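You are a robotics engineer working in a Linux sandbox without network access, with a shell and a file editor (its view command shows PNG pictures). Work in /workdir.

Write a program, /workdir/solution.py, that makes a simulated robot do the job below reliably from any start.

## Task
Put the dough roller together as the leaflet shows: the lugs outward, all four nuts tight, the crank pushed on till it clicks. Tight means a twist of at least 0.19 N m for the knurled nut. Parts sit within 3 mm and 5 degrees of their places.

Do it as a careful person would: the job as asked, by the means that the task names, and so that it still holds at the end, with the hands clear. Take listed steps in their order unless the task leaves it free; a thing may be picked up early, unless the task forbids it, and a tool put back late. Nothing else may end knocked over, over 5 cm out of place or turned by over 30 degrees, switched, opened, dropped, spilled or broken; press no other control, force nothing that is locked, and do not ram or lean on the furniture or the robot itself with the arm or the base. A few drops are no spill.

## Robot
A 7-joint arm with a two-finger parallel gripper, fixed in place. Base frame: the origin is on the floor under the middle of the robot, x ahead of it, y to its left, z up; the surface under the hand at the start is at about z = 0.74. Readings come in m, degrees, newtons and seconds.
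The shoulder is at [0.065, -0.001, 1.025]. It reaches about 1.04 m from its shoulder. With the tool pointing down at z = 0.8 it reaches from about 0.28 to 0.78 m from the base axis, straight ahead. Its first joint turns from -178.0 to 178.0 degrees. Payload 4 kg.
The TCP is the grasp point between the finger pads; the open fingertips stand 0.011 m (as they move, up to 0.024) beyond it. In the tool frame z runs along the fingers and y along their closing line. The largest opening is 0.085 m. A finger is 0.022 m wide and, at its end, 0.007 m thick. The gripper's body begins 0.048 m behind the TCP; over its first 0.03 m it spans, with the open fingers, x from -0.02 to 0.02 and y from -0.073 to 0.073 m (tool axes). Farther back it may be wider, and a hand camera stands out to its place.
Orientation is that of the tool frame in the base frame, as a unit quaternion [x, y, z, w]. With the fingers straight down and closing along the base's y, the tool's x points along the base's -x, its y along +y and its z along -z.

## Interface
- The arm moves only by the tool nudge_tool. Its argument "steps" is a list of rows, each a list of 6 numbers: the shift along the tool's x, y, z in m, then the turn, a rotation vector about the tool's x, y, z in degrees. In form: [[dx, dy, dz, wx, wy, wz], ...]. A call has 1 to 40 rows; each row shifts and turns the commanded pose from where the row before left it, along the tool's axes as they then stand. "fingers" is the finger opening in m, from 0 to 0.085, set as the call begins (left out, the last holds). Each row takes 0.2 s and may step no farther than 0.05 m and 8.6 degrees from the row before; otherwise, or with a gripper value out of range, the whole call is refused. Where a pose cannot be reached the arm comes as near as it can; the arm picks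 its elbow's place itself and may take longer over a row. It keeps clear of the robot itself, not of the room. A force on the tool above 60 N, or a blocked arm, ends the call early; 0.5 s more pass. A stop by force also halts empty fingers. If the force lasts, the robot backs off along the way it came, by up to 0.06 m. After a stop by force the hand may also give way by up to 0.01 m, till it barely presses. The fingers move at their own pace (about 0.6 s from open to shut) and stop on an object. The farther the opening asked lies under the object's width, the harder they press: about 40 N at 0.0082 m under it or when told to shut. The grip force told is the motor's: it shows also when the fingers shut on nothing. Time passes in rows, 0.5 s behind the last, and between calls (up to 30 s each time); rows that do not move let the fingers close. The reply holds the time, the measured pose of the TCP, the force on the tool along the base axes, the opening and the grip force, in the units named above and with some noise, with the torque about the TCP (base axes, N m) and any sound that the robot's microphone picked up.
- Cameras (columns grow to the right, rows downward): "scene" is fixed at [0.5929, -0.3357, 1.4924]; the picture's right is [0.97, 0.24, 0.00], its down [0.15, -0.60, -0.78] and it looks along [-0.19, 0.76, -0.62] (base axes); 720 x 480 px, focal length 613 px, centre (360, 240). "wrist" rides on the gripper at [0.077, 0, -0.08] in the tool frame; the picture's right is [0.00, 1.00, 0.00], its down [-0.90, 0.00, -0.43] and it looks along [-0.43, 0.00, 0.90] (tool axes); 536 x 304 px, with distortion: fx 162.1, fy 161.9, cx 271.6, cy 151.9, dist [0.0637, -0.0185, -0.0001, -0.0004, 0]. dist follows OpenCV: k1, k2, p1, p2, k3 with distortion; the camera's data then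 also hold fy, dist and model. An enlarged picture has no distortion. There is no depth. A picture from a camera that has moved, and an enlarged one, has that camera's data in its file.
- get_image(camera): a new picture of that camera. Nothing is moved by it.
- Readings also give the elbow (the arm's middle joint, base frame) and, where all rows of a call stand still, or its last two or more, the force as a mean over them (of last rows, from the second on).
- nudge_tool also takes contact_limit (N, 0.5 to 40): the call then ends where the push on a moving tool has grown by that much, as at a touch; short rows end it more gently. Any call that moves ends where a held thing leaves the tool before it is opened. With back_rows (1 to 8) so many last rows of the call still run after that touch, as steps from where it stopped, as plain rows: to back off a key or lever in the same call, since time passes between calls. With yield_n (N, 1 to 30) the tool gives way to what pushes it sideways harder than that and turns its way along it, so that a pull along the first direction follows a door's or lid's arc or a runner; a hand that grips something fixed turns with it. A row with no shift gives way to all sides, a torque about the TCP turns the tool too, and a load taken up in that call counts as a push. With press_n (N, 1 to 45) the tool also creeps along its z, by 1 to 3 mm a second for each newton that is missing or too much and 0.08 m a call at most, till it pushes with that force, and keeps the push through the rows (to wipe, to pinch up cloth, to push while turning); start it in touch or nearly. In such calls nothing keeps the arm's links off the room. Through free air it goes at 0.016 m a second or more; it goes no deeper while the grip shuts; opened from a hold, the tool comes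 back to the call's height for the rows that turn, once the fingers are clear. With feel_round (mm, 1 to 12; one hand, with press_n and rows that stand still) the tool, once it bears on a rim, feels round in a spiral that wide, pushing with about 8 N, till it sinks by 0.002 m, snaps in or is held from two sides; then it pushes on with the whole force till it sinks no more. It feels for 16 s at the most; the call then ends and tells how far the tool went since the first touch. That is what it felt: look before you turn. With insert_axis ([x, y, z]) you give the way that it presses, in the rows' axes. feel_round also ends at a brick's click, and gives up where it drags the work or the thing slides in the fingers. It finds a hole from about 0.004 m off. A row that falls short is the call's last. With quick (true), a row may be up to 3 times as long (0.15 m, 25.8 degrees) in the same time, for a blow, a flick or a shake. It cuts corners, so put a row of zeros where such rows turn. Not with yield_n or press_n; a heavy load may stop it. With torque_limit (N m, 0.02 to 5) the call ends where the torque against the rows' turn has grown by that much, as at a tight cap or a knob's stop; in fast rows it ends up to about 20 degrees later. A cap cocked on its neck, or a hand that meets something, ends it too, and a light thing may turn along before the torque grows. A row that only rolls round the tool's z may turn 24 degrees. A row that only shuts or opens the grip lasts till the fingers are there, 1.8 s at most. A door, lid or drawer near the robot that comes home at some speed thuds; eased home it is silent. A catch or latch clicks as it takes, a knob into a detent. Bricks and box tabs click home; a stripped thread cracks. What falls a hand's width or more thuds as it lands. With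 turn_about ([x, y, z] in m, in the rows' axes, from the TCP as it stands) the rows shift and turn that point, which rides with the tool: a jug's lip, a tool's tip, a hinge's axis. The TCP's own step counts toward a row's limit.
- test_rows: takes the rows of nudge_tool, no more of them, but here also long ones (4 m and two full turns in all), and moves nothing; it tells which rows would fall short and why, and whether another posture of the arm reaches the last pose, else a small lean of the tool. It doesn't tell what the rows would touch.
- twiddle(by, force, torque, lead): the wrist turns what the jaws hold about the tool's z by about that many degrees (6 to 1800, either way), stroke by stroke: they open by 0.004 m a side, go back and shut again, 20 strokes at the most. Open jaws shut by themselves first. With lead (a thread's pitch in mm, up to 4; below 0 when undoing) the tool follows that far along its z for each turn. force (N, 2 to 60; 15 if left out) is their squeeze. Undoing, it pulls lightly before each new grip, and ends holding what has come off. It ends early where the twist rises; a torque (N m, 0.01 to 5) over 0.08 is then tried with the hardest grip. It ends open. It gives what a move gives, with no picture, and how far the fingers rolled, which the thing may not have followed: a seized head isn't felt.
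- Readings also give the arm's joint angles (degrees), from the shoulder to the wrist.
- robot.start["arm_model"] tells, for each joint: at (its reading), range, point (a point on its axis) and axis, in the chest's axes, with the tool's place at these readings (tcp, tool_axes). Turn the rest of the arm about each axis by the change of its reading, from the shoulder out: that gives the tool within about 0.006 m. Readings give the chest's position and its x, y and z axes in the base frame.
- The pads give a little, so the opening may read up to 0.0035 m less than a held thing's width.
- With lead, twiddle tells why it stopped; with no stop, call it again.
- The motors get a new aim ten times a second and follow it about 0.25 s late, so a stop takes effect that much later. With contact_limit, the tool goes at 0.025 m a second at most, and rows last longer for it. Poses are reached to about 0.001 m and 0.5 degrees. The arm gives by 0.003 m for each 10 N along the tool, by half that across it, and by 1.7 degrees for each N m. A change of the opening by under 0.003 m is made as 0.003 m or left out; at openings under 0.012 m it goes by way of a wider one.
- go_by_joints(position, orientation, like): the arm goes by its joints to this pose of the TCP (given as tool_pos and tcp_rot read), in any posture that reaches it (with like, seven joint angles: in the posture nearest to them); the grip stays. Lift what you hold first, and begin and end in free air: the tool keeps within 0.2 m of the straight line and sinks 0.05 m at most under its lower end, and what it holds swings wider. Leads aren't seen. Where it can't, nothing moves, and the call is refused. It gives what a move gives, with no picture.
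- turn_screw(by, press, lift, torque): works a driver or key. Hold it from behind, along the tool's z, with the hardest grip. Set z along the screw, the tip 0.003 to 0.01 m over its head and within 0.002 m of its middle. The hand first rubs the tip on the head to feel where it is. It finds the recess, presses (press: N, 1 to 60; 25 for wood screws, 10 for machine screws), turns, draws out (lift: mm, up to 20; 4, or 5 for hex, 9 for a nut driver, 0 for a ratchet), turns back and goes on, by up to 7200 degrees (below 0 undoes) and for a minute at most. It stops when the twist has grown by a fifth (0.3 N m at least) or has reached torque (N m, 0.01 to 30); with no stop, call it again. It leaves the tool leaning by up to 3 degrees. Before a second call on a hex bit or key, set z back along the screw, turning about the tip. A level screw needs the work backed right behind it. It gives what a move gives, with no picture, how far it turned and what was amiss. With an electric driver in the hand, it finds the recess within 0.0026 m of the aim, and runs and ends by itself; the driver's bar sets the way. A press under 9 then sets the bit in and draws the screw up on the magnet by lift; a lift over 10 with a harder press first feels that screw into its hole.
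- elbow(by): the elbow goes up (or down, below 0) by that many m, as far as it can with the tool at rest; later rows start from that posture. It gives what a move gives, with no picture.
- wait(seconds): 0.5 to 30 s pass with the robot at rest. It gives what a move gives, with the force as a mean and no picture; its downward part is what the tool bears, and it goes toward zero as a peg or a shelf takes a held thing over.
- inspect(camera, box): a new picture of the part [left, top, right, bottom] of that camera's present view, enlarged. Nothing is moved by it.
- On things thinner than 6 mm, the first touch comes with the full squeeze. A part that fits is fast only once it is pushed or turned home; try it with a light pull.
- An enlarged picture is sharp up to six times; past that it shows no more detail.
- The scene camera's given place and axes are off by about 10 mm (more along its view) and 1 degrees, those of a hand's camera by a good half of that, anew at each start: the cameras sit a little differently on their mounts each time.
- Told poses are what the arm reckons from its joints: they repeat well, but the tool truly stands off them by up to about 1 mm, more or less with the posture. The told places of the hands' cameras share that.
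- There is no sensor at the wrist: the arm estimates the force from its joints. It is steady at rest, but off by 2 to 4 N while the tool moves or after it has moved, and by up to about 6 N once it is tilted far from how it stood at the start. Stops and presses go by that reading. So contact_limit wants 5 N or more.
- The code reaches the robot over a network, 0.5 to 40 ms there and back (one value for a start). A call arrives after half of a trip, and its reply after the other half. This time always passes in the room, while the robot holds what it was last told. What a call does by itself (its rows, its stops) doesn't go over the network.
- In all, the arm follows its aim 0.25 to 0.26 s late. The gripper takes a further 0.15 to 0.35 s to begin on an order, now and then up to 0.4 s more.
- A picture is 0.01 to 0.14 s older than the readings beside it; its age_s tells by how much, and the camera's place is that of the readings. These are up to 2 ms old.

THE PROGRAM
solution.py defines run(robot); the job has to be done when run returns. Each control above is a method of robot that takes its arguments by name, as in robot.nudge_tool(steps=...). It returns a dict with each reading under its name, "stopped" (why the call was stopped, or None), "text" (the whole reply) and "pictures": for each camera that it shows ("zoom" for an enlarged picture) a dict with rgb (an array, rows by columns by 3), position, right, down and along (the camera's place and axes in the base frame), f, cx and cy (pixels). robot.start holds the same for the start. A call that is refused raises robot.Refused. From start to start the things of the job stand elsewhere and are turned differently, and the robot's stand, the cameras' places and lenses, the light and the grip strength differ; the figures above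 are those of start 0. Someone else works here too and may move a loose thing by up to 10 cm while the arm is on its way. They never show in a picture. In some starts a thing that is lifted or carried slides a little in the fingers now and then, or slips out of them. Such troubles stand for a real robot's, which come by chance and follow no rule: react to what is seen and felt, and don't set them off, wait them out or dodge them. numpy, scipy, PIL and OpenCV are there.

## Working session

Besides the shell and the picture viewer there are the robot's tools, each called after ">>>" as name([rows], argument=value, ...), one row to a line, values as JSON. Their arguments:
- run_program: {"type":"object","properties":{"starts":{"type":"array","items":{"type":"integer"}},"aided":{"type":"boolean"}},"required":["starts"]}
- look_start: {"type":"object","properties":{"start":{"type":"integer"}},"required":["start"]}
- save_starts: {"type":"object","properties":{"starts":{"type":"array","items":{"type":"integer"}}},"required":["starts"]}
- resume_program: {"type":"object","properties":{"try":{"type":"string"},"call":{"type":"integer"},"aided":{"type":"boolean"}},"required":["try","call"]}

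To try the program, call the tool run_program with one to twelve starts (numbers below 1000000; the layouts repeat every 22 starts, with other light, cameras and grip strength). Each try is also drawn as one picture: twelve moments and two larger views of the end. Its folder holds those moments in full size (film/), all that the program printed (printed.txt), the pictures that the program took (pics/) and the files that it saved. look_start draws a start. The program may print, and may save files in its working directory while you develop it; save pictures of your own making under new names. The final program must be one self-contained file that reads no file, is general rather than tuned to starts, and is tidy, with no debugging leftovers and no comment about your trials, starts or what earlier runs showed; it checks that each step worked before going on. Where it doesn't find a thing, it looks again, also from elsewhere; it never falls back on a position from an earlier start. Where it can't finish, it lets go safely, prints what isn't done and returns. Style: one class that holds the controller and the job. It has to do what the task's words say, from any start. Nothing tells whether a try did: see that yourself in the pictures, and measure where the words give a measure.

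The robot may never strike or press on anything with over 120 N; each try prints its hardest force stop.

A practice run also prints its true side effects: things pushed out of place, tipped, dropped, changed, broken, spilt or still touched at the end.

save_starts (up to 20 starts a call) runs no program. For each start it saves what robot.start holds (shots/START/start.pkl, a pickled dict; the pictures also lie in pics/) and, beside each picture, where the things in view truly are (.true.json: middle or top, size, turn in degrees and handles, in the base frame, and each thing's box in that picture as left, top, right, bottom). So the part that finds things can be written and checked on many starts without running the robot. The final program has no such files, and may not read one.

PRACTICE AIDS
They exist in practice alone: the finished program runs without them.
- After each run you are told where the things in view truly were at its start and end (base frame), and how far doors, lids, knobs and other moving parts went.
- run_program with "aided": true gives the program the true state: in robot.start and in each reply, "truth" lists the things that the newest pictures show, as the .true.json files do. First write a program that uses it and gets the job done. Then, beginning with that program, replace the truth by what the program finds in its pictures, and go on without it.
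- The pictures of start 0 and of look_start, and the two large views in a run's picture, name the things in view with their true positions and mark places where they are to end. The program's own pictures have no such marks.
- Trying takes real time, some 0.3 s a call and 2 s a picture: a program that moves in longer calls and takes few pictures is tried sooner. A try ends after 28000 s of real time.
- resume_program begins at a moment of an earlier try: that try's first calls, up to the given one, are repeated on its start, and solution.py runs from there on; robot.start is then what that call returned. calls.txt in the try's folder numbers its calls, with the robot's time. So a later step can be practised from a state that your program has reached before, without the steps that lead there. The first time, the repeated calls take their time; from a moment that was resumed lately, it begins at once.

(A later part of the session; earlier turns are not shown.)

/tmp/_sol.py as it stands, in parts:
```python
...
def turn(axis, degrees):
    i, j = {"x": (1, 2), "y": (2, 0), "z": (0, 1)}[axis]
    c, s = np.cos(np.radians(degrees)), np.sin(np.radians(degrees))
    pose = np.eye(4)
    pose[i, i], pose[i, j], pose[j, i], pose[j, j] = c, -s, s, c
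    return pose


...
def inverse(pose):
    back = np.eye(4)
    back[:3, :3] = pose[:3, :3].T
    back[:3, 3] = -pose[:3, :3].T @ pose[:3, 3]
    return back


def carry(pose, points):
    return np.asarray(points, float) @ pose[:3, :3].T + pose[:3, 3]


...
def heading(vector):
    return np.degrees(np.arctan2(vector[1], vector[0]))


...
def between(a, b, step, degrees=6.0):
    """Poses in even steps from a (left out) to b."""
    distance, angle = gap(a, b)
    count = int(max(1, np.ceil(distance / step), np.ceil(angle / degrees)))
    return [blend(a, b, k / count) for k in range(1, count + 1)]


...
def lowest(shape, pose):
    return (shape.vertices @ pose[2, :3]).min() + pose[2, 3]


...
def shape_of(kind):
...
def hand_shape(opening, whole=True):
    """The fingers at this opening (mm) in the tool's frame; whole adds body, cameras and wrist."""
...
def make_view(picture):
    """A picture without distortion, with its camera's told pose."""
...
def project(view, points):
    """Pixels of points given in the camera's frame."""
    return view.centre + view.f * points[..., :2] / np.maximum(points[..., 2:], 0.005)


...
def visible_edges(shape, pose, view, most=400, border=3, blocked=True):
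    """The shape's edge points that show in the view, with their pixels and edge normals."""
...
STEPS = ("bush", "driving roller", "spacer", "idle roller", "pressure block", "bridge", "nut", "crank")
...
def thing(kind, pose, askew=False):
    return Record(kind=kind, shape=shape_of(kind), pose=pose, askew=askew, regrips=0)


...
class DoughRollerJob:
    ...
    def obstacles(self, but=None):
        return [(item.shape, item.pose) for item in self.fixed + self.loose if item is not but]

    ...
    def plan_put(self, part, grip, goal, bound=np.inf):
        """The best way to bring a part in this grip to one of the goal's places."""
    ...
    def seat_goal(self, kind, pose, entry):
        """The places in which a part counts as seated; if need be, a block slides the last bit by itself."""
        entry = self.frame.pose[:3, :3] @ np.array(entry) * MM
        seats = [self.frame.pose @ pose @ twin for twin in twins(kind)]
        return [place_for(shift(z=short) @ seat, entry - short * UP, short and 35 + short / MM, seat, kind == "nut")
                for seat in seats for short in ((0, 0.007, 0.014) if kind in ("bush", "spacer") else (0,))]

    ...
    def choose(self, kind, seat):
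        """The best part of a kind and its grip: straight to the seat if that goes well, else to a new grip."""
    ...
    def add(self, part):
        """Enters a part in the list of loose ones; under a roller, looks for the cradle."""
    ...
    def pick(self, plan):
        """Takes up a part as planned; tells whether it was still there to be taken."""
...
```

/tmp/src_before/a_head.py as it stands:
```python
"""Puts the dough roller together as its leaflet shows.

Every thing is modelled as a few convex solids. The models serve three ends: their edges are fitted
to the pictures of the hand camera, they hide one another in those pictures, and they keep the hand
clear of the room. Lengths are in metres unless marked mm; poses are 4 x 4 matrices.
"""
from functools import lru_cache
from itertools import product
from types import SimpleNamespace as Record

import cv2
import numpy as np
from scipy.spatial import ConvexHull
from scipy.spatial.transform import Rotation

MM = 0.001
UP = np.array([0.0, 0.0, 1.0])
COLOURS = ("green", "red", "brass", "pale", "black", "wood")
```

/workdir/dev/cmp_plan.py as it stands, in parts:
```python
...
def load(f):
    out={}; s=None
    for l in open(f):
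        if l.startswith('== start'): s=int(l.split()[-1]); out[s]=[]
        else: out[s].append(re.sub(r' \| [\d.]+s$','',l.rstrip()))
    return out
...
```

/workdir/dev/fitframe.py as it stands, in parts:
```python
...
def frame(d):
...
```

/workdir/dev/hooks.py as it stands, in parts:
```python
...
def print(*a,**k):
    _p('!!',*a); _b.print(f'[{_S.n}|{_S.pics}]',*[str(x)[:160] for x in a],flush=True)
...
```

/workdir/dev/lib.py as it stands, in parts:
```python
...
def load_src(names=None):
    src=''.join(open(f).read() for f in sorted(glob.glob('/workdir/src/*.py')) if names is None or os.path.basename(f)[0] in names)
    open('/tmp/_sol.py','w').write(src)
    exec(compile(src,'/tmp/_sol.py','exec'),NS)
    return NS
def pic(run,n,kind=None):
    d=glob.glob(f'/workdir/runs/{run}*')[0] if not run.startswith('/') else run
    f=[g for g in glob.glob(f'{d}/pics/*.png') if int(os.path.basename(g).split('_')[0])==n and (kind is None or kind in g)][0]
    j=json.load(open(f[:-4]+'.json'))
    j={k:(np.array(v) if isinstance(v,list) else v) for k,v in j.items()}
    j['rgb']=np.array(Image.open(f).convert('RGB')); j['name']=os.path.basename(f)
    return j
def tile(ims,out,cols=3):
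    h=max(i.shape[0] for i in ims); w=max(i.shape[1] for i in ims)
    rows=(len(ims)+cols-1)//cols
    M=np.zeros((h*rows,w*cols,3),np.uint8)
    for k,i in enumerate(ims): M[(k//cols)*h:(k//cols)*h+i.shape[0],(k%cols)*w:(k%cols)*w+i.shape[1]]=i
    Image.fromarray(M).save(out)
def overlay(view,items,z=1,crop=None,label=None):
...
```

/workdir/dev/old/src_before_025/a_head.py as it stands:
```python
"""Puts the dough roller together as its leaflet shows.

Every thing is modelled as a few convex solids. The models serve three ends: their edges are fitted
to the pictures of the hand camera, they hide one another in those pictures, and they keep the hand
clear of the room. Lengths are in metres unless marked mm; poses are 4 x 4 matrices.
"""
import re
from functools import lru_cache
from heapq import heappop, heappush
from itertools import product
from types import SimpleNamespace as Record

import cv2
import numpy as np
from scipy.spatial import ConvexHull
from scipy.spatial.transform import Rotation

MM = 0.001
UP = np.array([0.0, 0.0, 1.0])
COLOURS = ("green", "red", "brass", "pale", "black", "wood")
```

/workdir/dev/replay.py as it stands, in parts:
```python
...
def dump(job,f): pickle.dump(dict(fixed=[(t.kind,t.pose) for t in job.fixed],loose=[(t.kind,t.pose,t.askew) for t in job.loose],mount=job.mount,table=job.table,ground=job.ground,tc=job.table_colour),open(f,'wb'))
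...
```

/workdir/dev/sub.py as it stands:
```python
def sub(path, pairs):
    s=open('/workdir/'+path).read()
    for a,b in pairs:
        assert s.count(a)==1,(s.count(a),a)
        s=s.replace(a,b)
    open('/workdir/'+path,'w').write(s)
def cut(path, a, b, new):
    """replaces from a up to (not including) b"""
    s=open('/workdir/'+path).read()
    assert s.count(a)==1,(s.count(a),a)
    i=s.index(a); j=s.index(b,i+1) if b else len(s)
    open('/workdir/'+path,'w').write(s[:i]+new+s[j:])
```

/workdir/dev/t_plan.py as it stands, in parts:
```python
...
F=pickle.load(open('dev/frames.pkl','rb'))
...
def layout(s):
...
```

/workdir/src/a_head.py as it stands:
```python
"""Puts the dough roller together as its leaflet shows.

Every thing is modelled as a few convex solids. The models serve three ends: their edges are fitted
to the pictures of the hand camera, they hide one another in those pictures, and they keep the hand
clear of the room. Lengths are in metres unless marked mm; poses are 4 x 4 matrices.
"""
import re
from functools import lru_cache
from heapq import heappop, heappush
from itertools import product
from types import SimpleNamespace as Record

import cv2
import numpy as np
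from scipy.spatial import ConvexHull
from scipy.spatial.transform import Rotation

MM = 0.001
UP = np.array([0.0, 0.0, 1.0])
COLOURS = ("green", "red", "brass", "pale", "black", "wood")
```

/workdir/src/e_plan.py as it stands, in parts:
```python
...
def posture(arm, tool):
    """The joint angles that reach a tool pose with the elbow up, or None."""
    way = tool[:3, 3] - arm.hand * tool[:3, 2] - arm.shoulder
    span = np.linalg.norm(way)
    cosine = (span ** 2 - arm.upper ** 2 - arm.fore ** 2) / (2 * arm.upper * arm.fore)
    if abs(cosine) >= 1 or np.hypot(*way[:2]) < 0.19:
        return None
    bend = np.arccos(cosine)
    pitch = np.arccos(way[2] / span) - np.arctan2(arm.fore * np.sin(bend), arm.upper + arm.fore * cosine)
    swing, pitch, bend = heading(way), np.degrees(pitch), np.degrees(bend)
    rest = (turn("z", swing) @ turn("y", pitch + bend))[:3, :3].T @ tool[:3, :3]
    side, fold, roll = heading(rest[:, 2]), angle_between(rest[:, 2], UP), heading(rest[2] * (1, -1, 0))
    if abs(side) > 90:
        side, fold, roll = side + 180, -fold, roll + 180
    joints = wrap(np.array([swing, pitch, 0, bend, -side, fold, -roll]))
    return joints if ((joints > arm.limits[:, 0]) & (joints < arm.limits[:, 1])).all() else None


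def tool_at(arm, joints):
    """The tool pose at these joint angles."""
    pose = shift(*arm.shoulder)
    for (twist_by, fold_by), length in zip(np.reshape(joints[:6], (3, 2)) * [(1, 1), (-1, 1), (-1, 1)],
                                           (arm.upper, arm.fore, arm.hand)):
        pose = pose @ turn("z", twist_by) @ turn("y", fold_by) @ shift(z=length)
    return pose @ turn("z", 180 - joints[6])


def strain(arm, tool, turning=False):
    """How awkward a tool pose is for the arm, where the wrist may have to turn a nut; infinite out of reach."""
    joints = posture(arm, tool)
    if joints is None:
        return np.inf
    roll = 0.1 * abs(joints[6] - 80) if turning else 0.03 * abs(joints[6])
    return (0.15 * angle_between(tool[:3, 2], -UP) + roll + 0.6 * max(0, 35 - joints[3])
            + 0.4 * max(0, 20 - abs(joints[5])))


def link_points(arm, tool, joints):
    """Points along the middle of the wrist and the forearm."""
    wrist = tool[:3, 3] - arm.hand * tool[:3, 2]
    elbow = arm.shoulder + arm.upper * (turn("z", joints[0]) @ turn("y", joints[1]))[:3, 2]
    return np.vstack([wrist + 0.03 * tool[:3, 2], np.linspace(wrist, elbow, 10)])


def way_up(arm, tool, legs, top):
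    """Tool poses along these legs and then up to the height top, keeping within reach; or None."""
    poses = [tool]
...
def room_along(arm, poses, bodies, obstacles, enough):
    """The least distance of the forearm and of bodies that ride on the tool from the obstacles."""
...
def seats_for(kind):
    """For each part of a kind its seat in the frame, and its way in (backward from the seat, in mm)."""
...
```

```bash
cd /workdir && cp -r src dev/old/src_025 && python3 - <<'E'
import sys; sys.path.insert(0,'dev')
from sub import *
sub('src/a_head.py',[
('''UP = np.array([0.0, 0.0, 1.0])
''','''UP = np.array([0.0, 0.0, 1.0])
LOW, BERTH, STRIDE = 0.055, 0.02, 0.03  # a carry's least height, its distance from things, and its grid
'''),])
sub('src/e_plan.py',[
('''    return None


# ---------------------------------------------------------------- grips, seats and rests
''','''    return None


def low_route(arm, start, end, bodies, obstacles, table):
    """Tool poses, a row apart, by which a load gets from start to end as near over the table as there is
    room for; or None. They are sought on a grid of steps ahead, aside and up; the hand turns on its way ahead."""
    first, last = posture(arm, start), posture(arm, end)
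    if first is None:
        return None
    ahead = (end - start)[:3, 3] * (1, 1, 0)
    count = int(1 + max(np.linalg.norm(ahead) / STRIDE, np.abs(last - first).max() / 20))
    steps = np.array([ahead / count, STRIDE * turn("z", heading(ahead))[:3, 1], STRIDE * UP])

    def over_low(tool):
        return min(lowest(shape, tool @ pose) for shape, pose in bodies) - table - LOW

    origin, goal = ((k, 0, max(0, round(over_low(tool) / STRIDE))) for k, tool in ((0, start), (count, end)))

    @lru_cache(None)
    def node(cell):
        tool = start if cell == origin else end
        if cell not in (origin, goal):
            tool = tool_at(arm, first + (last - first) * np.clip(cell[0] / count, 0, 1))
            tool[:3, 3] = start[:3, 3] + cell @ steps
            tool[2, 3] += cell[2] * STRIDE - over_low(tool)
        joints = posture(arm, tool)
        if joints is None or joints[3] < min(20, first[3]) or abs(joints[5]) < 8:
            return None
        room = room_along(arm, [tool], bodies, obstacles, BERTH)
        enough = MM if cell[:2] in (origin[:2], goal[:2]) else BERTH
        return Record(tool=tool, joints=joints, room=room) if room >= enough else None

    def passable(a, b):
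        room = max(min(a.room, b.room, 0.8 * BERTH) - MM, 0.5 * MM)
        return (np.abs(a.joints - b.joints).max() < 40
                and room_along(arm, [a.tool, b.tool], bodies, obstacles, room) >= room)

    def cost(a, b):
        return np.linalg.norm(np.subtract(b, a) @ steps) * (1 + (a[2] + b[2]) / 2)

    heap, done = [(0, 0, [origin])], set()
    while heap and len(done) < 1500:
        _, spent, cells = heappop(heap)
        cell, route = cells[-1], [node(cell) for cell in cells]
        if cell in done or not route[-1] or len(route) > 1 and not passable(*route[-2:]):
            continue
        if cell == goal:
            return [tool for a, b in zip(route, route[1:])
                    for tool in between(a.tool, b.tool, 0.02 if min(a.room, b.room) > 0.6 * BERTH else 0.006)]
        done.add(cell)
        for move in product((-1, 0, 1), repeat=3):
            other = tuple(map(int, np.add(cell, move)))
            if other not in done and other[2] >= 0:
                left = cost((*other[:2], 0), (*goal[:2], 0)) + cost((*goal[:2], other[2]), goal)
                total = spent + cost(cell, other)
                heappush(heap, (total + 1.2 * left, total, cells + [other]))
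    return None


# ---------------------------------------------------------------- grips, seats and rests
'''),])
E
cat > dev/t_route.py <<'E'
"""low routes over the saved layouts"""
import sys; args=sys.argv[1:]; sys.argv=sys.argv[:1]
from t_plan import *
def route_for(job,part,grip,start,end):
    bodies=[(hand_shape(round(grip.width)),np.eye(4)),(part.shape,inverse(grip.pose))]
    return bodies,low_route(job.arm,start,end,bodies,job.obstacles(part),job.table)
def play(s,only):
    job=layout(s); P=job.frame.pose; out=[]
    print('== start',s)
    for kind in STEPS:
        for pose,entry in seats_for(kind):
            place=P@pose; seat=job.seat_goal(kind,pose,entry)
            if kind not in only: job.loose=[p for p in job.loose if p.kind!=kind]
            for it in range(4):
                if not any(p.kind==kind for p in job.loose): break
                plan=job.choose(kind,seat)
                if plan is None: print(kind,'NO PLAN'); break
                put=job.plan_put(plan.part,plan.grip,plan.goal)
                out.append(dict(kind=kind,final=plan.final,grip=plan.grip,start=plan.pick.loaded,end=put.loaded,obst=[(t.kind,t.pose) for t in job.fixed+job.loose if t is not plan.part],arm=job.arm,frame=P))
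                plan.part.pose=put.place; plan.part.regrips+=1
                if plan.final:
                    job.loose=[p for p in job.loose if p is not plan.part]; break
            job.fixed.append(thing(kind,place))
    pickle.dump(out,open(f'dev/routes/{s}.pkl','wb'))
os.makedirs('dev/routes',exist_ok=True)
for s in map(int,args): play(s,STEPS)
E
export OMP_NUM_THREADS=1 OPENBLAS_NUM_THREADS=1; (timeout 560 python3 dev/t_route.py 0 1 2 3 4 5 6 7 8 9 > /tmp/a.txt 2>&1 &  timeout 560 python3 dev/t_route.py 10 11 12 13 14 15 16 17 18 19 > /tmp/b.txt 2>&1; wait); cat /tmp/a.txt /tmp/b.txt | tr '\n' ' '
```

```text
== start 0 == start 1 == start 2 == start 3 == start 4 == start 5 == start 6 == start 7 == start 8 == start 9 
```

```bash
cd /workdir; grep -n "def low_route" src/e_plan.py; grep -n "LOW, BERTH" src/a_head.py; cat /tmp/a.txt | tr '\n' ' '; echo; cat /tmp/b.txt | tr '\n' ' '; echo; ls dev/routes; pgrep -fa t_route
```

```text
119:def low_route(arm, start, end, bodies, obstacles, table):
20:LOW, BERTH, STRIDE = 0.055, 0.02, 0.03  # a carry's least height, its distance from things, and its grid
== start 0 == start 1 == start 2 == start 3 == start 4 == start 5 == start 6 == start 7 == start 8 == start 9 

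0.pkl
1.pkl
10.pkl
11.pkl
12.pkl
13.pkl
14.pkl
15.pkl
16.pkl
17.pkl
2.pkl
3.pkl
4.pkl
5.pkl
6.pkl
7.pkl
8.pkl
9.pkl
```

```bash
cd /workdir; cat > dev/t_route2.py <<'E'
import sys; args=sys.argv[1:]; sys.argv=sys.argv[:1]
from t_plan import *
tot=[]; 
def expo(poses,bodies):
    h=np.array([min(lowest(s,t@p) for s,p in bodies)-.74 for t in poses]); d=np.linalg.norm(np.diff([t[:3,3] for t in poses],axis=0),axis=1)
    return d.sum(), d[h[1:]>0.09].sum(), (d*h[1:]).sum(), h
W=np.zeros((0,0,3),np.uint8); ims=[]
for s in map(int,args):
    im=np.full((300,530,3),255,np.uint8); px=lambda p:(int(280+p[0]*500),int(170-p[1]*500))
    for c in pickle.load(open(f'dev/routes/{s}.pkl','rb')):
        g=c['grip']; bodies=[(hand_shape(round(g.width)),np.eye(4)),(shape_of(c['kind']),inverse(g.pose))]
        ob=[(shape_of(k),p) for k,p in c['obst']]; t0=time.time()
        r=low_route(c['arm'],c['start'][1],c['end'][2],bodies,ob,.74); t=time.time()-t0
        old=[p for a,b in zip(*(lambda w:(w,w[1:]))(c['start'][1:]+c['end'][2:][::-1])) for p in between(a,b,.02)]
        eo=expo(old,bodies); F=inverse(c['frame'])
        for k,p in c['obst'][:3]:
            if k in('frame','leaflet','cradle'): cv2.polylines(im,[cv2.convexHull(np.array([px(q) for q in carry(F@p,shape_of(k).vertices)]))],True,(150,150,150))
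        if r is None:
            print(s,c['kind'],c['final'],'NONE',f'{t:.1f}s',np.round(posture(c['arm'],c['start'][1])).tolist(),np.round(posture(c['arm'],c['end'][2])).tolist(),flush=True); tot.append((*eo[:3],*eo[:3],t,0,0)); continue
        en=expo([c['start'][1]]+r,bodies); room=room_along(c['arm'],r[len(r)//4:-2] or r[:1],bodies,ob,.02) if all(posture(c['arm'],p) is not None for p in r) else -1
        if t>4 or room<.008 or len(r)>60: print(s,c['kind'],c['final'],f'{t:.1f}s rows {len(r)} len {en[0]:.2f} high {en[1]:.2f} room {room*1000:.0f}',flush=True)
        tot.append((*eo[:3],*en[:3],t,1,len(r)))
        P=[carry(F,p[:3,3]) for p in [c['start'][1]]+r]
        for a,b,h in zip(P,P[1:],en[3][1:]): k=np.clip((h-.055)/.15,0,1); cv2.line(im,px(a),px(b),(int(255*k),int(150*(1-k)),0),1,cv2.LINE_AA)
        cv2.putText(im,c['kind'][:2],px(P[0]),0,.35,(0,0,255))
    cv2.putText(im,str(s),(3,14),0,.5,(0,0,0)); ims.append(im)
tile(ims,f'dev/m{args[0]}.png',3)
T=np.array(tot); print('n',len(T),'old len/high/area',T[:,:3].mean(0).round(3),'new',T[:,3:6].mean(0).round(3),'cpu',T[:,6].mean().round(1),T[:,6].max().round(1),'found',T[:,7].mean().round(2),'rows',T[:,8].mean().round())
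E
export OMP_NUM_THREADS=1 OPENBLAS_NUM_THREADS=1; (timeout 550 python3 dev/t_route2.py 0 1 2 3 4 5 6 7 8 > /tmp/a.txt 2>&1 &  timeout 550 python3 dev/t_route2.py 9 10 11 12 13 14 15 16 17 > /tmp/b.txt 2>&1; wait); cat /tmp/a.txt /tmp/b.txt
```

```text
0 bush True 8.7s rows 61 len 0.82 high 0.19 room 13
0 driving roller True NONE 13.2s [82.0, 55.0, 0.0, 59.0, -4.0, 63.0, -125.0] [56.0, 19.0, 0.0, 125.0, -17.0, -10.0, -81.0]
0 spacer True 6.3s rows 30 len 0.39 high 0.24 room 13
0 spacer True 4.2s rows 31 len 0.39 high 0.20 room 13
0 idle roller True NONE 12.8s [81.0, 66.0, 0.0, 34.0, 3.0, 75.0, 53.0] [55.0, 33.0, 0.0, 78.0, 1.0, 63.0, 80.0]
0 pressure block True 11.7s rows 66 len 0.90 high 0.20 room 15
0 pressure block True NONE 0.0s [51.0, 74.0, 0.0, 19.0, 9.0, 82.0, 113.0] [47.0, 36.0, 0.0, 71.0, 10.0, 73.0, 85.0]
0 bridge True NONE 14.6s [73.0, 70.0, 0.0, 31.0, -4.0, 70.0, 26.0] [44.0, 25.0, 0.0, 88.0, -0.0, 58.0, 1.0]
0 nut True 7.6s rows 28 len 0.41 high 0.22 room 20
0 nut True 7.3s rows 28 len 0.41 high 0.21 room 19
0 nut True 9.0s rows 20 len 0.29 high 0.24 room 17
1 bush True NONE 9.6s [1.0, 33.0, 0.0, 116.0, -19.0, 33.0, 103.0] [74.0, 39.0, 0.0, 67.0, 9.0, 79.0, -121.0]
1 bush True 4.1s rows 35 len 0.46 high 0.22 room 13
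1 driving roller True NONE 13.5s [87.0, 47.0, 0.0, 77.0, -9.0, 57.0, -130.0] [57.0, 14.0, 0.0, 127.0, -78.0, -3.0, -21.0]
1 spacer True NONE 10.4s [7.0, 50.0, 0.0, 73.0, -11.0, 61.0, 112.0] [74.0, 39.0, 0.0, 65.0, 9.0, 81.0, -120.0]
1 spacer True 9.3s rows 27 len 0.29 high 0.22 room 13
1 idle roller True NONE 15.2s [85.0, 55.0, 0.0, 60.0, 0.0, 66.0, 47.0] [56.0, 31.0, 0.0, 82.0, 0.0, 67.0, 79.0]
1 pressure block True 7.7s rows 29 len 0.35 high 0.24 room 15
1 pressure block True 5.6s rows 48 len 0.26 high 0.20 room 17
1 bridge True 7.9s rows 38 len 0.49 high 0.21 room 17
1 bridge True NONE 16.3s [69.0, 57.0, 0.0, 59.0, 0.0, 64.0, -32.0] [44.0, 29.0, 0.0, 80.0, 0.0, 71.0, 1.0]
1 nut True 5.7s rows 21 len 0.31 high 0.21 room 20
1 nut True 11.3s rows 46 len 0.65 high 0.20 room 19
1 nut True 5.0s rows 25 len 0.37 high 0.21 room 19
2 bush True 4.7s rows 27 len 0.34 high 0.23 room 12
2 driving roller True 11.8s rows 50 len 0.60 high 0.26 room 12
2 spacer True 7.6s rows 33 len 0.43 high 0.24 room 13
2 spacer True 6.7s rows 27 len 0.31 high 0.21 room 12
2 idle roller True NONE 15.7s [37.0, 51.0, 0.0, 67.0, 0.0, 62.0, 38.0] [6.0, 22.0, 0.0, 97.0, 0.0, 61.0, 84.0]
2 pressure block True NONE 13.0s [-39.0, 31.0, 0.0, 115.0, 0.0, 34.0, 110.0] [22.0, 25.0, 0.0, 90.0, 0.0, 65.0, -112.0]
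2 bridge True 6.2s rows 19 len 0.28 high 0.23 room 20
2 bridge False NONE 12.3s [46.0, 46.0, 0.0, 107.0, 61.0, 41.0, -137.0] [-16.0, 32.0, 0.0, 135.0, -50.0, -25.0, 18.0]
2 nut True 6.4s rows 25 len 0.38 high 0.22 room 20
2 nut True 5.5s rows 26 len 0.39 high 0.21 room 17
2 nut True 4.0s rows 21 len 0.29 high 0.22 room 17
2 crank True 0.4s rows 27 len 0.15 high 0.07 room 3
3 bush True 9.5s rows 47 len 0.63 high 0.23 room 13
3 bush True 7.6s rows 37 len 0.49 high 0.24 room 13
3 driving roller True 10.6s rows 47 len 0.55 high 0.24 room 12
3 spacer True NONE 10.4s [17.0, 43.0, 0.0, 88.0, 1.0, 59.0, 6.0] [78.0, 42.0, 0.0, 59.0, 8.0, 85.0, 56.0]
3 spacer True NONE 11.1s [53.0, 30.0, 0.0, 117.0, 0.0, 34.0, 137.0] [49.0, 29.0, 0.0, 82.0, 0.0, 69.0, -4.0]
3 idle roller True NONE 14.9s [87.0, 66.0, 0.0, 35.0, -1.0, 72.0, 54.0] [59.0, 28.0, 0.0, 88.0, -4.0, 58.0, 79.0]
3 pressure block True 12.8s rows 67 len 0.91 high 0.20 room 15
3 bridge True NONE 14.0s [101.0, 49.0, 0.0, 76.0, 0.0, 55.0, -84.0] [50.0, 28.0, 0.0, 80.0, 0.0, 71.0, -5.0]
3 nut True 6.3s rows 30 len 0.43 high 0.20 room 19
3 nut True 9.6s rows 36 len 0.54 high 0.21 room 20
3 nut True 7.4s rows 26 len 0.38 high 0.21 room 18
4 bush True NONE 9.8s [15.0, 44.0, 0.0, 90.0, 12.0, 41.0, -62.0] [74.0, 40.0, 0.0, 66.0, 9.0, 79.0, -121.0]
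4 driving roller True NONE 12.2s [78.0, 67.0, 0.0, 33.0, -7.0, 83.0, -114.0] [58.0, 15.0, 0.0, 126.0, -83.0, -3.0, -17.0]
4 spacer True 9.9s rows 41 len 0.54 high 0.24 room 13
4 spacer True 4.9s rows 39 len 0.36 high 0.22 room 12
4 idle roller True NONE 15.9s [83.0, 59.0, 0.0, 54.0, 15.0, 48.0, 53.0] [56.0, 32.0, 0.0, 81.0, 0.0, 68.0, 79.0]
4 pressure block True 8.5s rows 42 len 0.45 high 0.20 room 15
4 bridge True NONE 14.0s [95.0, 60.0, 0.0, 51.0, 0.0, 69.0, 52.0] [45.0, 29.0, 0.0, 79.0, 0.0, 72.0, 0.0]
9 bush True NONE 10.0s [-1.0, 63.0, 0.0, 45.0, 4.0, 81.0, -160.0] [52.0, 47.0, 0.0, 53.0, 6.0, 88.0, -142.0]
9 driving roller True 9.7s rows 77 len 0.56 high 0.20 room 14
9 spacer True 9.9s rows 59 len 0.79 high 0.19 room 13
9 spacer True 6.4s rows 31 len 0.37 high 0.22 room 12
9 idle roller True NONE 15.5s [60.0, 67.0, 0.0, 35.0, 13.0, 65.0, 29.0] [34.0, 30.0, 0.0, 84.0, -8.0, 68.0, 59.0]
9 pressure block True 9.6s rows 44 len 0.51 high 0.22 room 14
9 bridge True 12.2s rows 47 len 0.70 high 0.23 room 18
9 nut True 13.8s rows 55 len 0.81 high 0.21 room 19
9 nut True 11.5s rows 32 len 0.47 high 0.25 room 16
10 bush True 8.4s rows 65 len 0.82 high 0.21 room 13
10 driving roller True NONE 15.9s [-12.0, 25.0, 0.0, 123.0, 0.0, 32.0, -80.0] [-70.0, 29.0, 0.0, 106.0, -64.0, 47.0, 27.0]
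10 spacer True 5.7s rows 32 len 0.28 high 0.23 room 14
10 spacer True NONE 11.5s [-62.0, 49.0, 0.0, 75.0, 0.0, 56.0, -150.0] [-53.0, 49.0, 0.0, 45.0, 0.0, 86.0, 53.0]
10 idle roller True NONE 16.6s [-10.0, 33.0, 0.0, 106.0, 0.0, 41.0, -82.0] [-46.0, 37.0, 0.0, 72.0, 0.0, 72.0, -44.0]
10 pressure block True 8.6s rows 26 len 0.34 high 0.24 room 16
10 pressure block False NONE 0.0s [-44.0, 76.0, 0.0, 15.0, 9.0, 84.0, -67.0] [-65.0, 34.0, 0.0, 106.0, 2.0, 29.0, -6.0]
10 pressure block True 5.0s rows 26 len 0.34 high 0.22 room 15
10 bridge True 5.4s rows 19 len 0.30 high 0.22 room 19
10 bridge True NONE 14.8s [-14.0, 26.0, 0.0, 135.0, -3.0, 34.0, -4.0] [-60.0, 40.0, 0.0, 62.0, -14.0, 71.0, -117.0]
10 nut True 6.7s rows 30 len 0.44 high 0.21 room 20
10 nut False NONE 0.1s [-18.0, 61.0, 0.0, 65.0, 33.0, 65.0, 62.0] [-63.0, 62.0, 0.0, 53.0, 4.0, 95.0, 7.0]
10 nut True 7.9s rows 23 len 0.30 high 0.25 room 20
10 crank True 0.6s rows 26 len 0.25 high 0.02 room 3
11 bush True NONE 9.4s [4.0, 43.0, 0.0, 91.0, 6.0, 37.0, -27.0] [63.0, 40.0, 0.0, 65.0, 10.0, 78.0, -110.0]
11 driving roller True NONE 12.5s [78.0, 51.0, 0.0, 69.0, 0.0, 61.0, -123.0] [44.0, 18.0, 0.0, 126.0, 3.0, -10.0, -92.0]
11 spacer True 9.1s rows 48 len 0.59 high 0.25 room 13
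11 spacer True 6.3s rows 30 len 0.23 high 0.19 room 16
11 idle roller True NONE 13.0s [74.0, 62.0, 0.0, 42.0, 0.0, 75.0, 61.0] [45.0, 36.0, 0.0, 73.0, 0.0, 71.0, 90.0]
11 pressure block True 9.9s rows 48 len 0.56 high 0.22 room 14
11 bridge True NONE 14.8s [60.0, 66.0, 0.0, 37.0, 0.0, 76.0, -77.0] [34.0, 36.0, 0.0, 67.0, 0.0, 77.0, 11.0]
11 nut True 5.8s rows 29 len 0.43 high 0.22 room 20
11 nut True 7.0s rows 31 len 0.46 high 0.22 room 18
12 bush True 9.3s rows 53 len 0.71 high 0.21 room 13
12 driving roller True NONE 12.6s [82.0, 54.0, 0.0, 61.0, -0.0, 72.0, -133.0] [49.0, 13.0, 0.0, 128.0, -86.0, -7.0, -7.0]
12 spacer True NONE 11.0s [4.0, 34.0, 0.0, 109.0, 1.0, 28.0, -5.0] [64.0, 33.0, 0.0, 76.0, 10.0, 75.0, -112.0]
12 spacer True 4.9s rows 31 len 0.37 high 0.21 room 12
12 idle roller True NONE 14.7s [77.0, 58.0, 0.0, 52.0, 0.0, 70.0, 52.0] [44.0, 30.0, 0.0, 84.0, 0.0, 66.0, 91.0]
12 pressure block True NONE 12.8s [8.0, 52.0, 0.0, 70.0, 0.0, 59.0, 69.0] [58.0, 31.0, 0.0, 80.0, 0.0, 69.0, -103.0]
12 bridge True 5.3s rows 17 len 0.26 high 0.21 room 17
12 bridge True 9.8s rows 35 len 0.51 high 0.22 room 18
12 nut True 8.9s rows 37 len 0.49 high 0.21 room 20
12 nut True 6.1s rows 37 len 0.55 high 0.22 room 16
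12 nut False NONE 0.1s [54.0, 68.0, 0.0, 36.0, -1.0, 87.0, -7.0] [3.0, 46.0, 0.0, 80.0, 0.0, 64.0, 2.0]
12 nut True 5.2s rows 25 len 0.37 high 0.21 room 15
13 bush True NONE 10.8s [-30.0, 55.0, 0.0, 65.0, -9.0, 66.0, 125.0] [24.0, 41.0, 0.0, 64.0, 9.0, 79.0, -116.0]
13 driving roller True NONE 13.5s [33.0, 45.0, 0.0, 81.0, -2.0, 59.0, -108.0] [9.0, 13.0, 0.0, 128.0, -88.0, -6.0, -9.0]
13 spacer True NONE 12.2s [-16.0, 51.0, 0.0, 82.0, -33.0, 33.0, 70.0] [31.0, 47.0, 0.0, 55.0, 21.0, 92.0, -122.0]
13 spacer False 1.3s rows 65 len 0.89 high 0.00 room 20
13 spacer True 5.2s rows 21 len 0.25 high 0.19 room 13
13 idle roller True NONE 14.5s [31.0, 51.0, 0.0, 67.0, 0.0, 62.0, -107.0] [6.0, 34.0, 0.0, 76.0, 0.0, 70.0, -96.0]
13 bridge True 12.7s rows 32 len 0.48 high 0.24 room 20
13 nut True 7.1s rows 35 len 0.53 high 0.21 room 20
13 nut False 0.7s rows 64 len 0.83 high 0.00 room 20
```

```bash
cd /workdir && python3 - <<'E'
import sys; sys.path.insert(0,'dev')
from sub import *
cut('src/e_plan.py','def low_route(','# ---------------------------------------------------------------- grips, seats','''def low_route(arm, start, end, bodies, obstacles, table):
    """Tool poses, a row apart, by which a load gets from start to end as near over the table as there is room
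    for; or None. The search goes back from the end, in steps ahead, aside and up; the hand turns as it goes ahead."""
    first, last = posture(arm, start), posture(arm, end)
    if first is None or min(first[5], last[5]) < 8:
        return None
    ahead = (end - start)[:3, 3] * (1, 1, 0)
    count = int(1 + max(np.linalg.norm(ahead) / STRIDE, np.abs(last - first).max() / 20))
    steps = np.array([ahead / count, STRIDE * turn("z", heading(ahead))[:3, 1], STRIDE * UP])

    def over_low(tool):
        return min(lowest(shape, tool @ pose) for shape, pose in bodies) - table - LOW

    origin, goal = ((k, 0, max(0, round(over_low(tool) / STRIDE))) for k, tool in ((0, start), (count, end)))

    @lru_cache(None)
    def node(cell):
        tool = start if cell == origin else end
        if cell not in (origin, goal):
            tool = tool_at(arm, first + (last - first) * np.clip(cell[0] / count, 0, 1))
            tool[:3, 3] = start[:3, 3] + cell @ steps
            tool[2, 3] += cell[2] * STRIDE - over_low(tool)
        joints = posture(arm, tool)
        if joints is None or joints[3] < min(20, first[3] - 4) or joints[5] < 8:
            return None
        room = room_along(arm, [tool], bodies, obstacles, BERTH)
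        enough = MM if cell[:2] in (origin[:2], goal[:2]) else BERTH
        return Record(tool=tool, joints=joints, room=room) if room >= enough else None

    def passable(a, b):
        room = max(min(a.room, b.room, 0.8 * BERTH) - MM, 0.5 * MM)
        return (np.abs(a.joints - b.joints).max() < 40
                and room_along(arm, [a.tool, b.tool], bodies, obstacles, room) >= room)

    def cost(a, b):
        return np.linalg.norm(np.subtract(b, a) @ steps) * (1 + (a[2] + b[2]) / 2)

    heap, done = [(0, 0, [goal])], set()
    while heap and len(done) < 1500 and node(origin):
        _, spent, cells = heappop(heap)
        here = cells[0]
        if here in done or not node(here) or cells[1:] and not passable(node(here), node(cells[1])):
            continue
        if here == origin:
            route = [node(cell) for cell in cells]
            return [tool for a, b in zip(route, route[1:])
                    for tool in between(a.tool, b.tool, 0.02 if min(a.room, b.room) > 0.6 * BERTH else 0.006)]
        done.add(here)
        for move in product((-1, 0, 1), repeat=3):
            cell = tuple(map(int, np.add(here, move)))
            if cell not in done and cell[2] >= 0:
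                under, total = (*cell[:2], origin[2]), spent + cost(here, cell)
                heappush(heap, (total + 1.2 * (cost(cell, under) + cost(under, origin)), total, [cell] + cells))
    return None


''')
E
export OMP_NUM_THREADS=1 OPENBLAS_NUM_THREADS=1; (timeout 550 python3 dev/t_route2.py 0 1 2 3 4 5 6 7 8 > /tmp/a.txt 2>&1 &  timeout 550 python3 dev/t_route2.py 9 10 11 12 13 14 15 16 17 > /tmp/b.txt 2>&1; wait); cat /tmp/a.txt /tmp/b.txt | grep -v "driving roller True NONE 0.0" | sed 's/\.0,/,/g'
```

```text
0 bush True 1.0s rows 61 len 0.82 high 0.19 room 13
0 pressure block True 3.1s rows 68 len 0.92 high 0.19 room 15
0 pressure block True NONE 11.7s [51, 74, 0, 19, 9, 82, 113.0] [47, 36, 0, 71, 10, 73, 85.0]
0 crank True 0.1s rows 23 len 0.22 high 0.02 room 4
1 bridge True 7.9s rows 64 len 0.92 high 0.24 room 20
1 crank True 0.1s rows 24 len 0.24 high 0.02 room 4
2 bush True 0.2s rows 36 len 0.45 high 0.19 room 7
2 bridge False NONE 0.0s [46, 46, 0, 107, 61, 41, -137.0] [-16, 32, 0, 135, -50, -25, 18.0]
2 crank True 0.1s rows 27 len 0.15 high 0.07 room 3
3 spacer True 0.8s rows 63 len 0.87 high 0.19 room 13
3 pressure block True 3.0s rows 69 len 0.93 high 0.19 room 15
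3 crank True 0.1s rows 19 len 0.16 high 0.02 room 4
4 crank True 0.1s rows 21 len 0.19 high 0.02 room 3
5 crank True 0.2s rows 35 len 0.30 high 0.02 room 3
6 spacer False 7.0s rows 63 len 0.91 high 0.00 room 17
6 bridge True 5.3s rows 30 len 0.45 high 0.34 room 20
6 crank True 0.1s rows 32 len 0.32 high 0.02 room 4
7 bush True 1.1s rows 65 len 0.87 high 0.19 room 12
7 spacer False 2.1s rows 46 len 0.48 high 0.12 room 8
7 crank True 0.1s rows 23 len 0.22 high 0.02 room 4
8 nut False NONE 0.0s [66, 79, 0, 43, 54, 90, -129.0] [-27, 52, 0, 121, 87, -59, -9.0]
8 crank True 0.1s rows 23 len 0.22 high 0.02 room 4
n 150 old len/high/area [0.627 0.593 0.149] new [0.473 0.207 0.052] cpu 0.7 11.7 found 0.94 rows 34.0
9 bush True 2.4s rows 80 len 1.10 high 0.20 room 13
9 driving roller True 0.4s rows 79 len 0.58 high 0.20 room 13
9 crank True 0.1s rows 22 len 0.20 high 0.02 room 4
10 bush True 2.5s rows 66 len 0.82 high 0.20 room 13
10 pressure block False NONE 9.9s [-44, 76, 0, 15, 9, 84, -67.0] [-65, 34, 0, 106, 2, 29, -6.0]
10 nut False NONE 10.7s [-18, 61, 0, 65, 33, 65, 62.0] [-63, 62, 0, 53, 4, 95, 7.0]
10 crank True 0.1s rows 26 len 0.25 high 0.02 room 3
11 bridge True 5.6s rows 63 len 0.91 high 0.23 room 18
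11 crank True 0.1s rows 21 len 0.19 high 0.02 room 4
12 pressure block True 1.0s rows 61 len 0.84 high 0.20 room 15
12 nut False NONE 10.2s [54, 68, 0, 36, -1, 87, -7.0] [3, 46, 0, 80, 0, 64, 2.0]
12 crank True 0.1s rows 22 len 0.20 high 0.02 room 4
13 bush True 1.7s rows 66 len 0.80 high 0.21 room 13
13 spacer True 2.5s rows 64 len 0.76 high 0.22 room 13
13 spacer False 4.4s rows 65 len 0.89 high 0.00 room 20
13 nut False 1.8s rows 64 len 0.83 high 0.00 room 16
13 crank True 0.1s rows 20 len 0.18 high 0.02 room 4
14 spacer False 1.2s rows 62 len 0.88 high 0.00 room 20
14 crank True 0.1s rows 28 len 0.28 high 0.02 room 4
15 spacer True 0.7s rows 64 len 0.71 high 0.18 room 14
15 nut True 5.3s rows 36 len 0.58 high 0.32 room 20
15 crank True 0.1s rows 24 len 0.24 high 0.02 room 4
16 spacer True 0.9s rows 62 len 0.85 high 0.21 room 13
17 spacer False NONE 7.1s [18, 45, 0, 95, -29, 45, 115.0] [23, 47, 0, 80, 23, 60, -115.0]
17 crank True 0.1s rows 24 len 0.19 high 0.02 room 4
n 157 old len/high/area [0.647 0.611 0.154] new [0.487 0.202 0.052] cpu 0.8 10.7 found 0.94 rows 36.0
```

View /workdir/dev/m0.png

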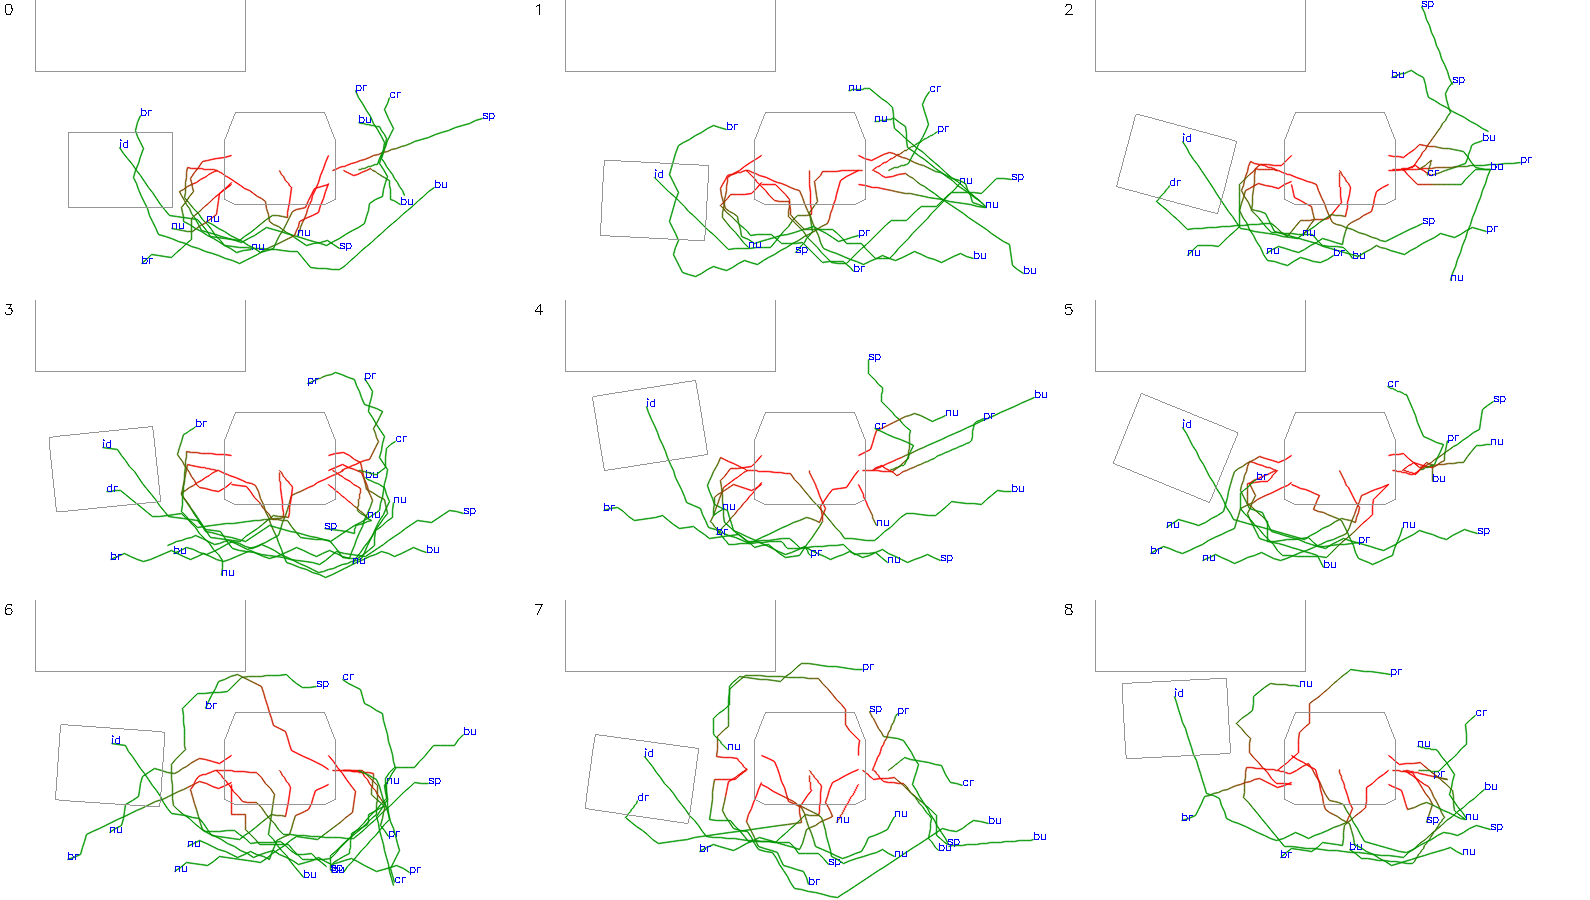

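```bash
cd /workdir && cat > dev/chkleaf.py <<'E'
import sys; sys.path.insert(0,'/workdir/dev')
from lib import *; import pickle
globals().update(load_src())
ims=[]
for run in ('023_start1000','023_start1003','023_start6','023_start9','023_start17','023_start18'):
    S=pickle.load(open(f'runs/{run}/states.pkl','rb'))
    nums=sorted({int(os.path.basename(f).split('_')[0]) for f in glob.glob(f'runs/{run}/pics/*.png')}-{0})
    best=None
    for k,s in S.items():
        L=[p for kk,p in s['fixed'] if kk=='leaflet']
        if not L or k>60: continue
        p=pic(run,nums[k-1])
        if 'wrist' not in p['name']: continue
        v=make_view(p); v.pose=s['pose']; v.blockers=[(hand_shape(85,False),s['tool'])]
        n=len(visible_edges(shape_of('leaflet'),L[0],v,1500).pixels)
        if best is None or n>best[0]: best=(n,v,L[0],s)
    n,v,L,s=best; F=s['fixed'][0][1]
    print(run,np.round(carry(inverse(F),L[:3,3]),3),round(heading((inverse(F)@L)[:3,0])),np.round(F[:2,3],2))
    ims.append(overlay(v,[(shape_of('leaflet'),L)],label=run))
    for Y in (-.2,-.25,-.3,.4,.5):
        q=project(v,carry(inverse(v.pose)@F,[(x,Y,0) for x in np.arange(-.5,.5,.02)]))
        for a in q:
            if abs(a).max()<1000: cv2.circle(ims[-1],(int(a[0]),int(a[1])),1,(0,0,255),-1)
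tile(ims,'dev/m.png',3)
E
python3 dev/chkleaf.py
```

```text
023_start1000 [-0.258  0.203 -0.001] 10 [ 0.44 -0.4 ]
023_start1003 [-0.328  0.224  0.   ] 4 [0.59 0.05]
023_start6 [-0.303  0.219  0.   ] -16 [ 0.31 -0.45]
023_start9 [-0.348  0.183  0.   ] 12 [0.44 0.3 ]
023_start17 [-0.183  0.21  -0.   ] 4 [0.38 0.38]
023_start18 [-0.361  0.173  0.   ] -9 [0.59 0.35]
```

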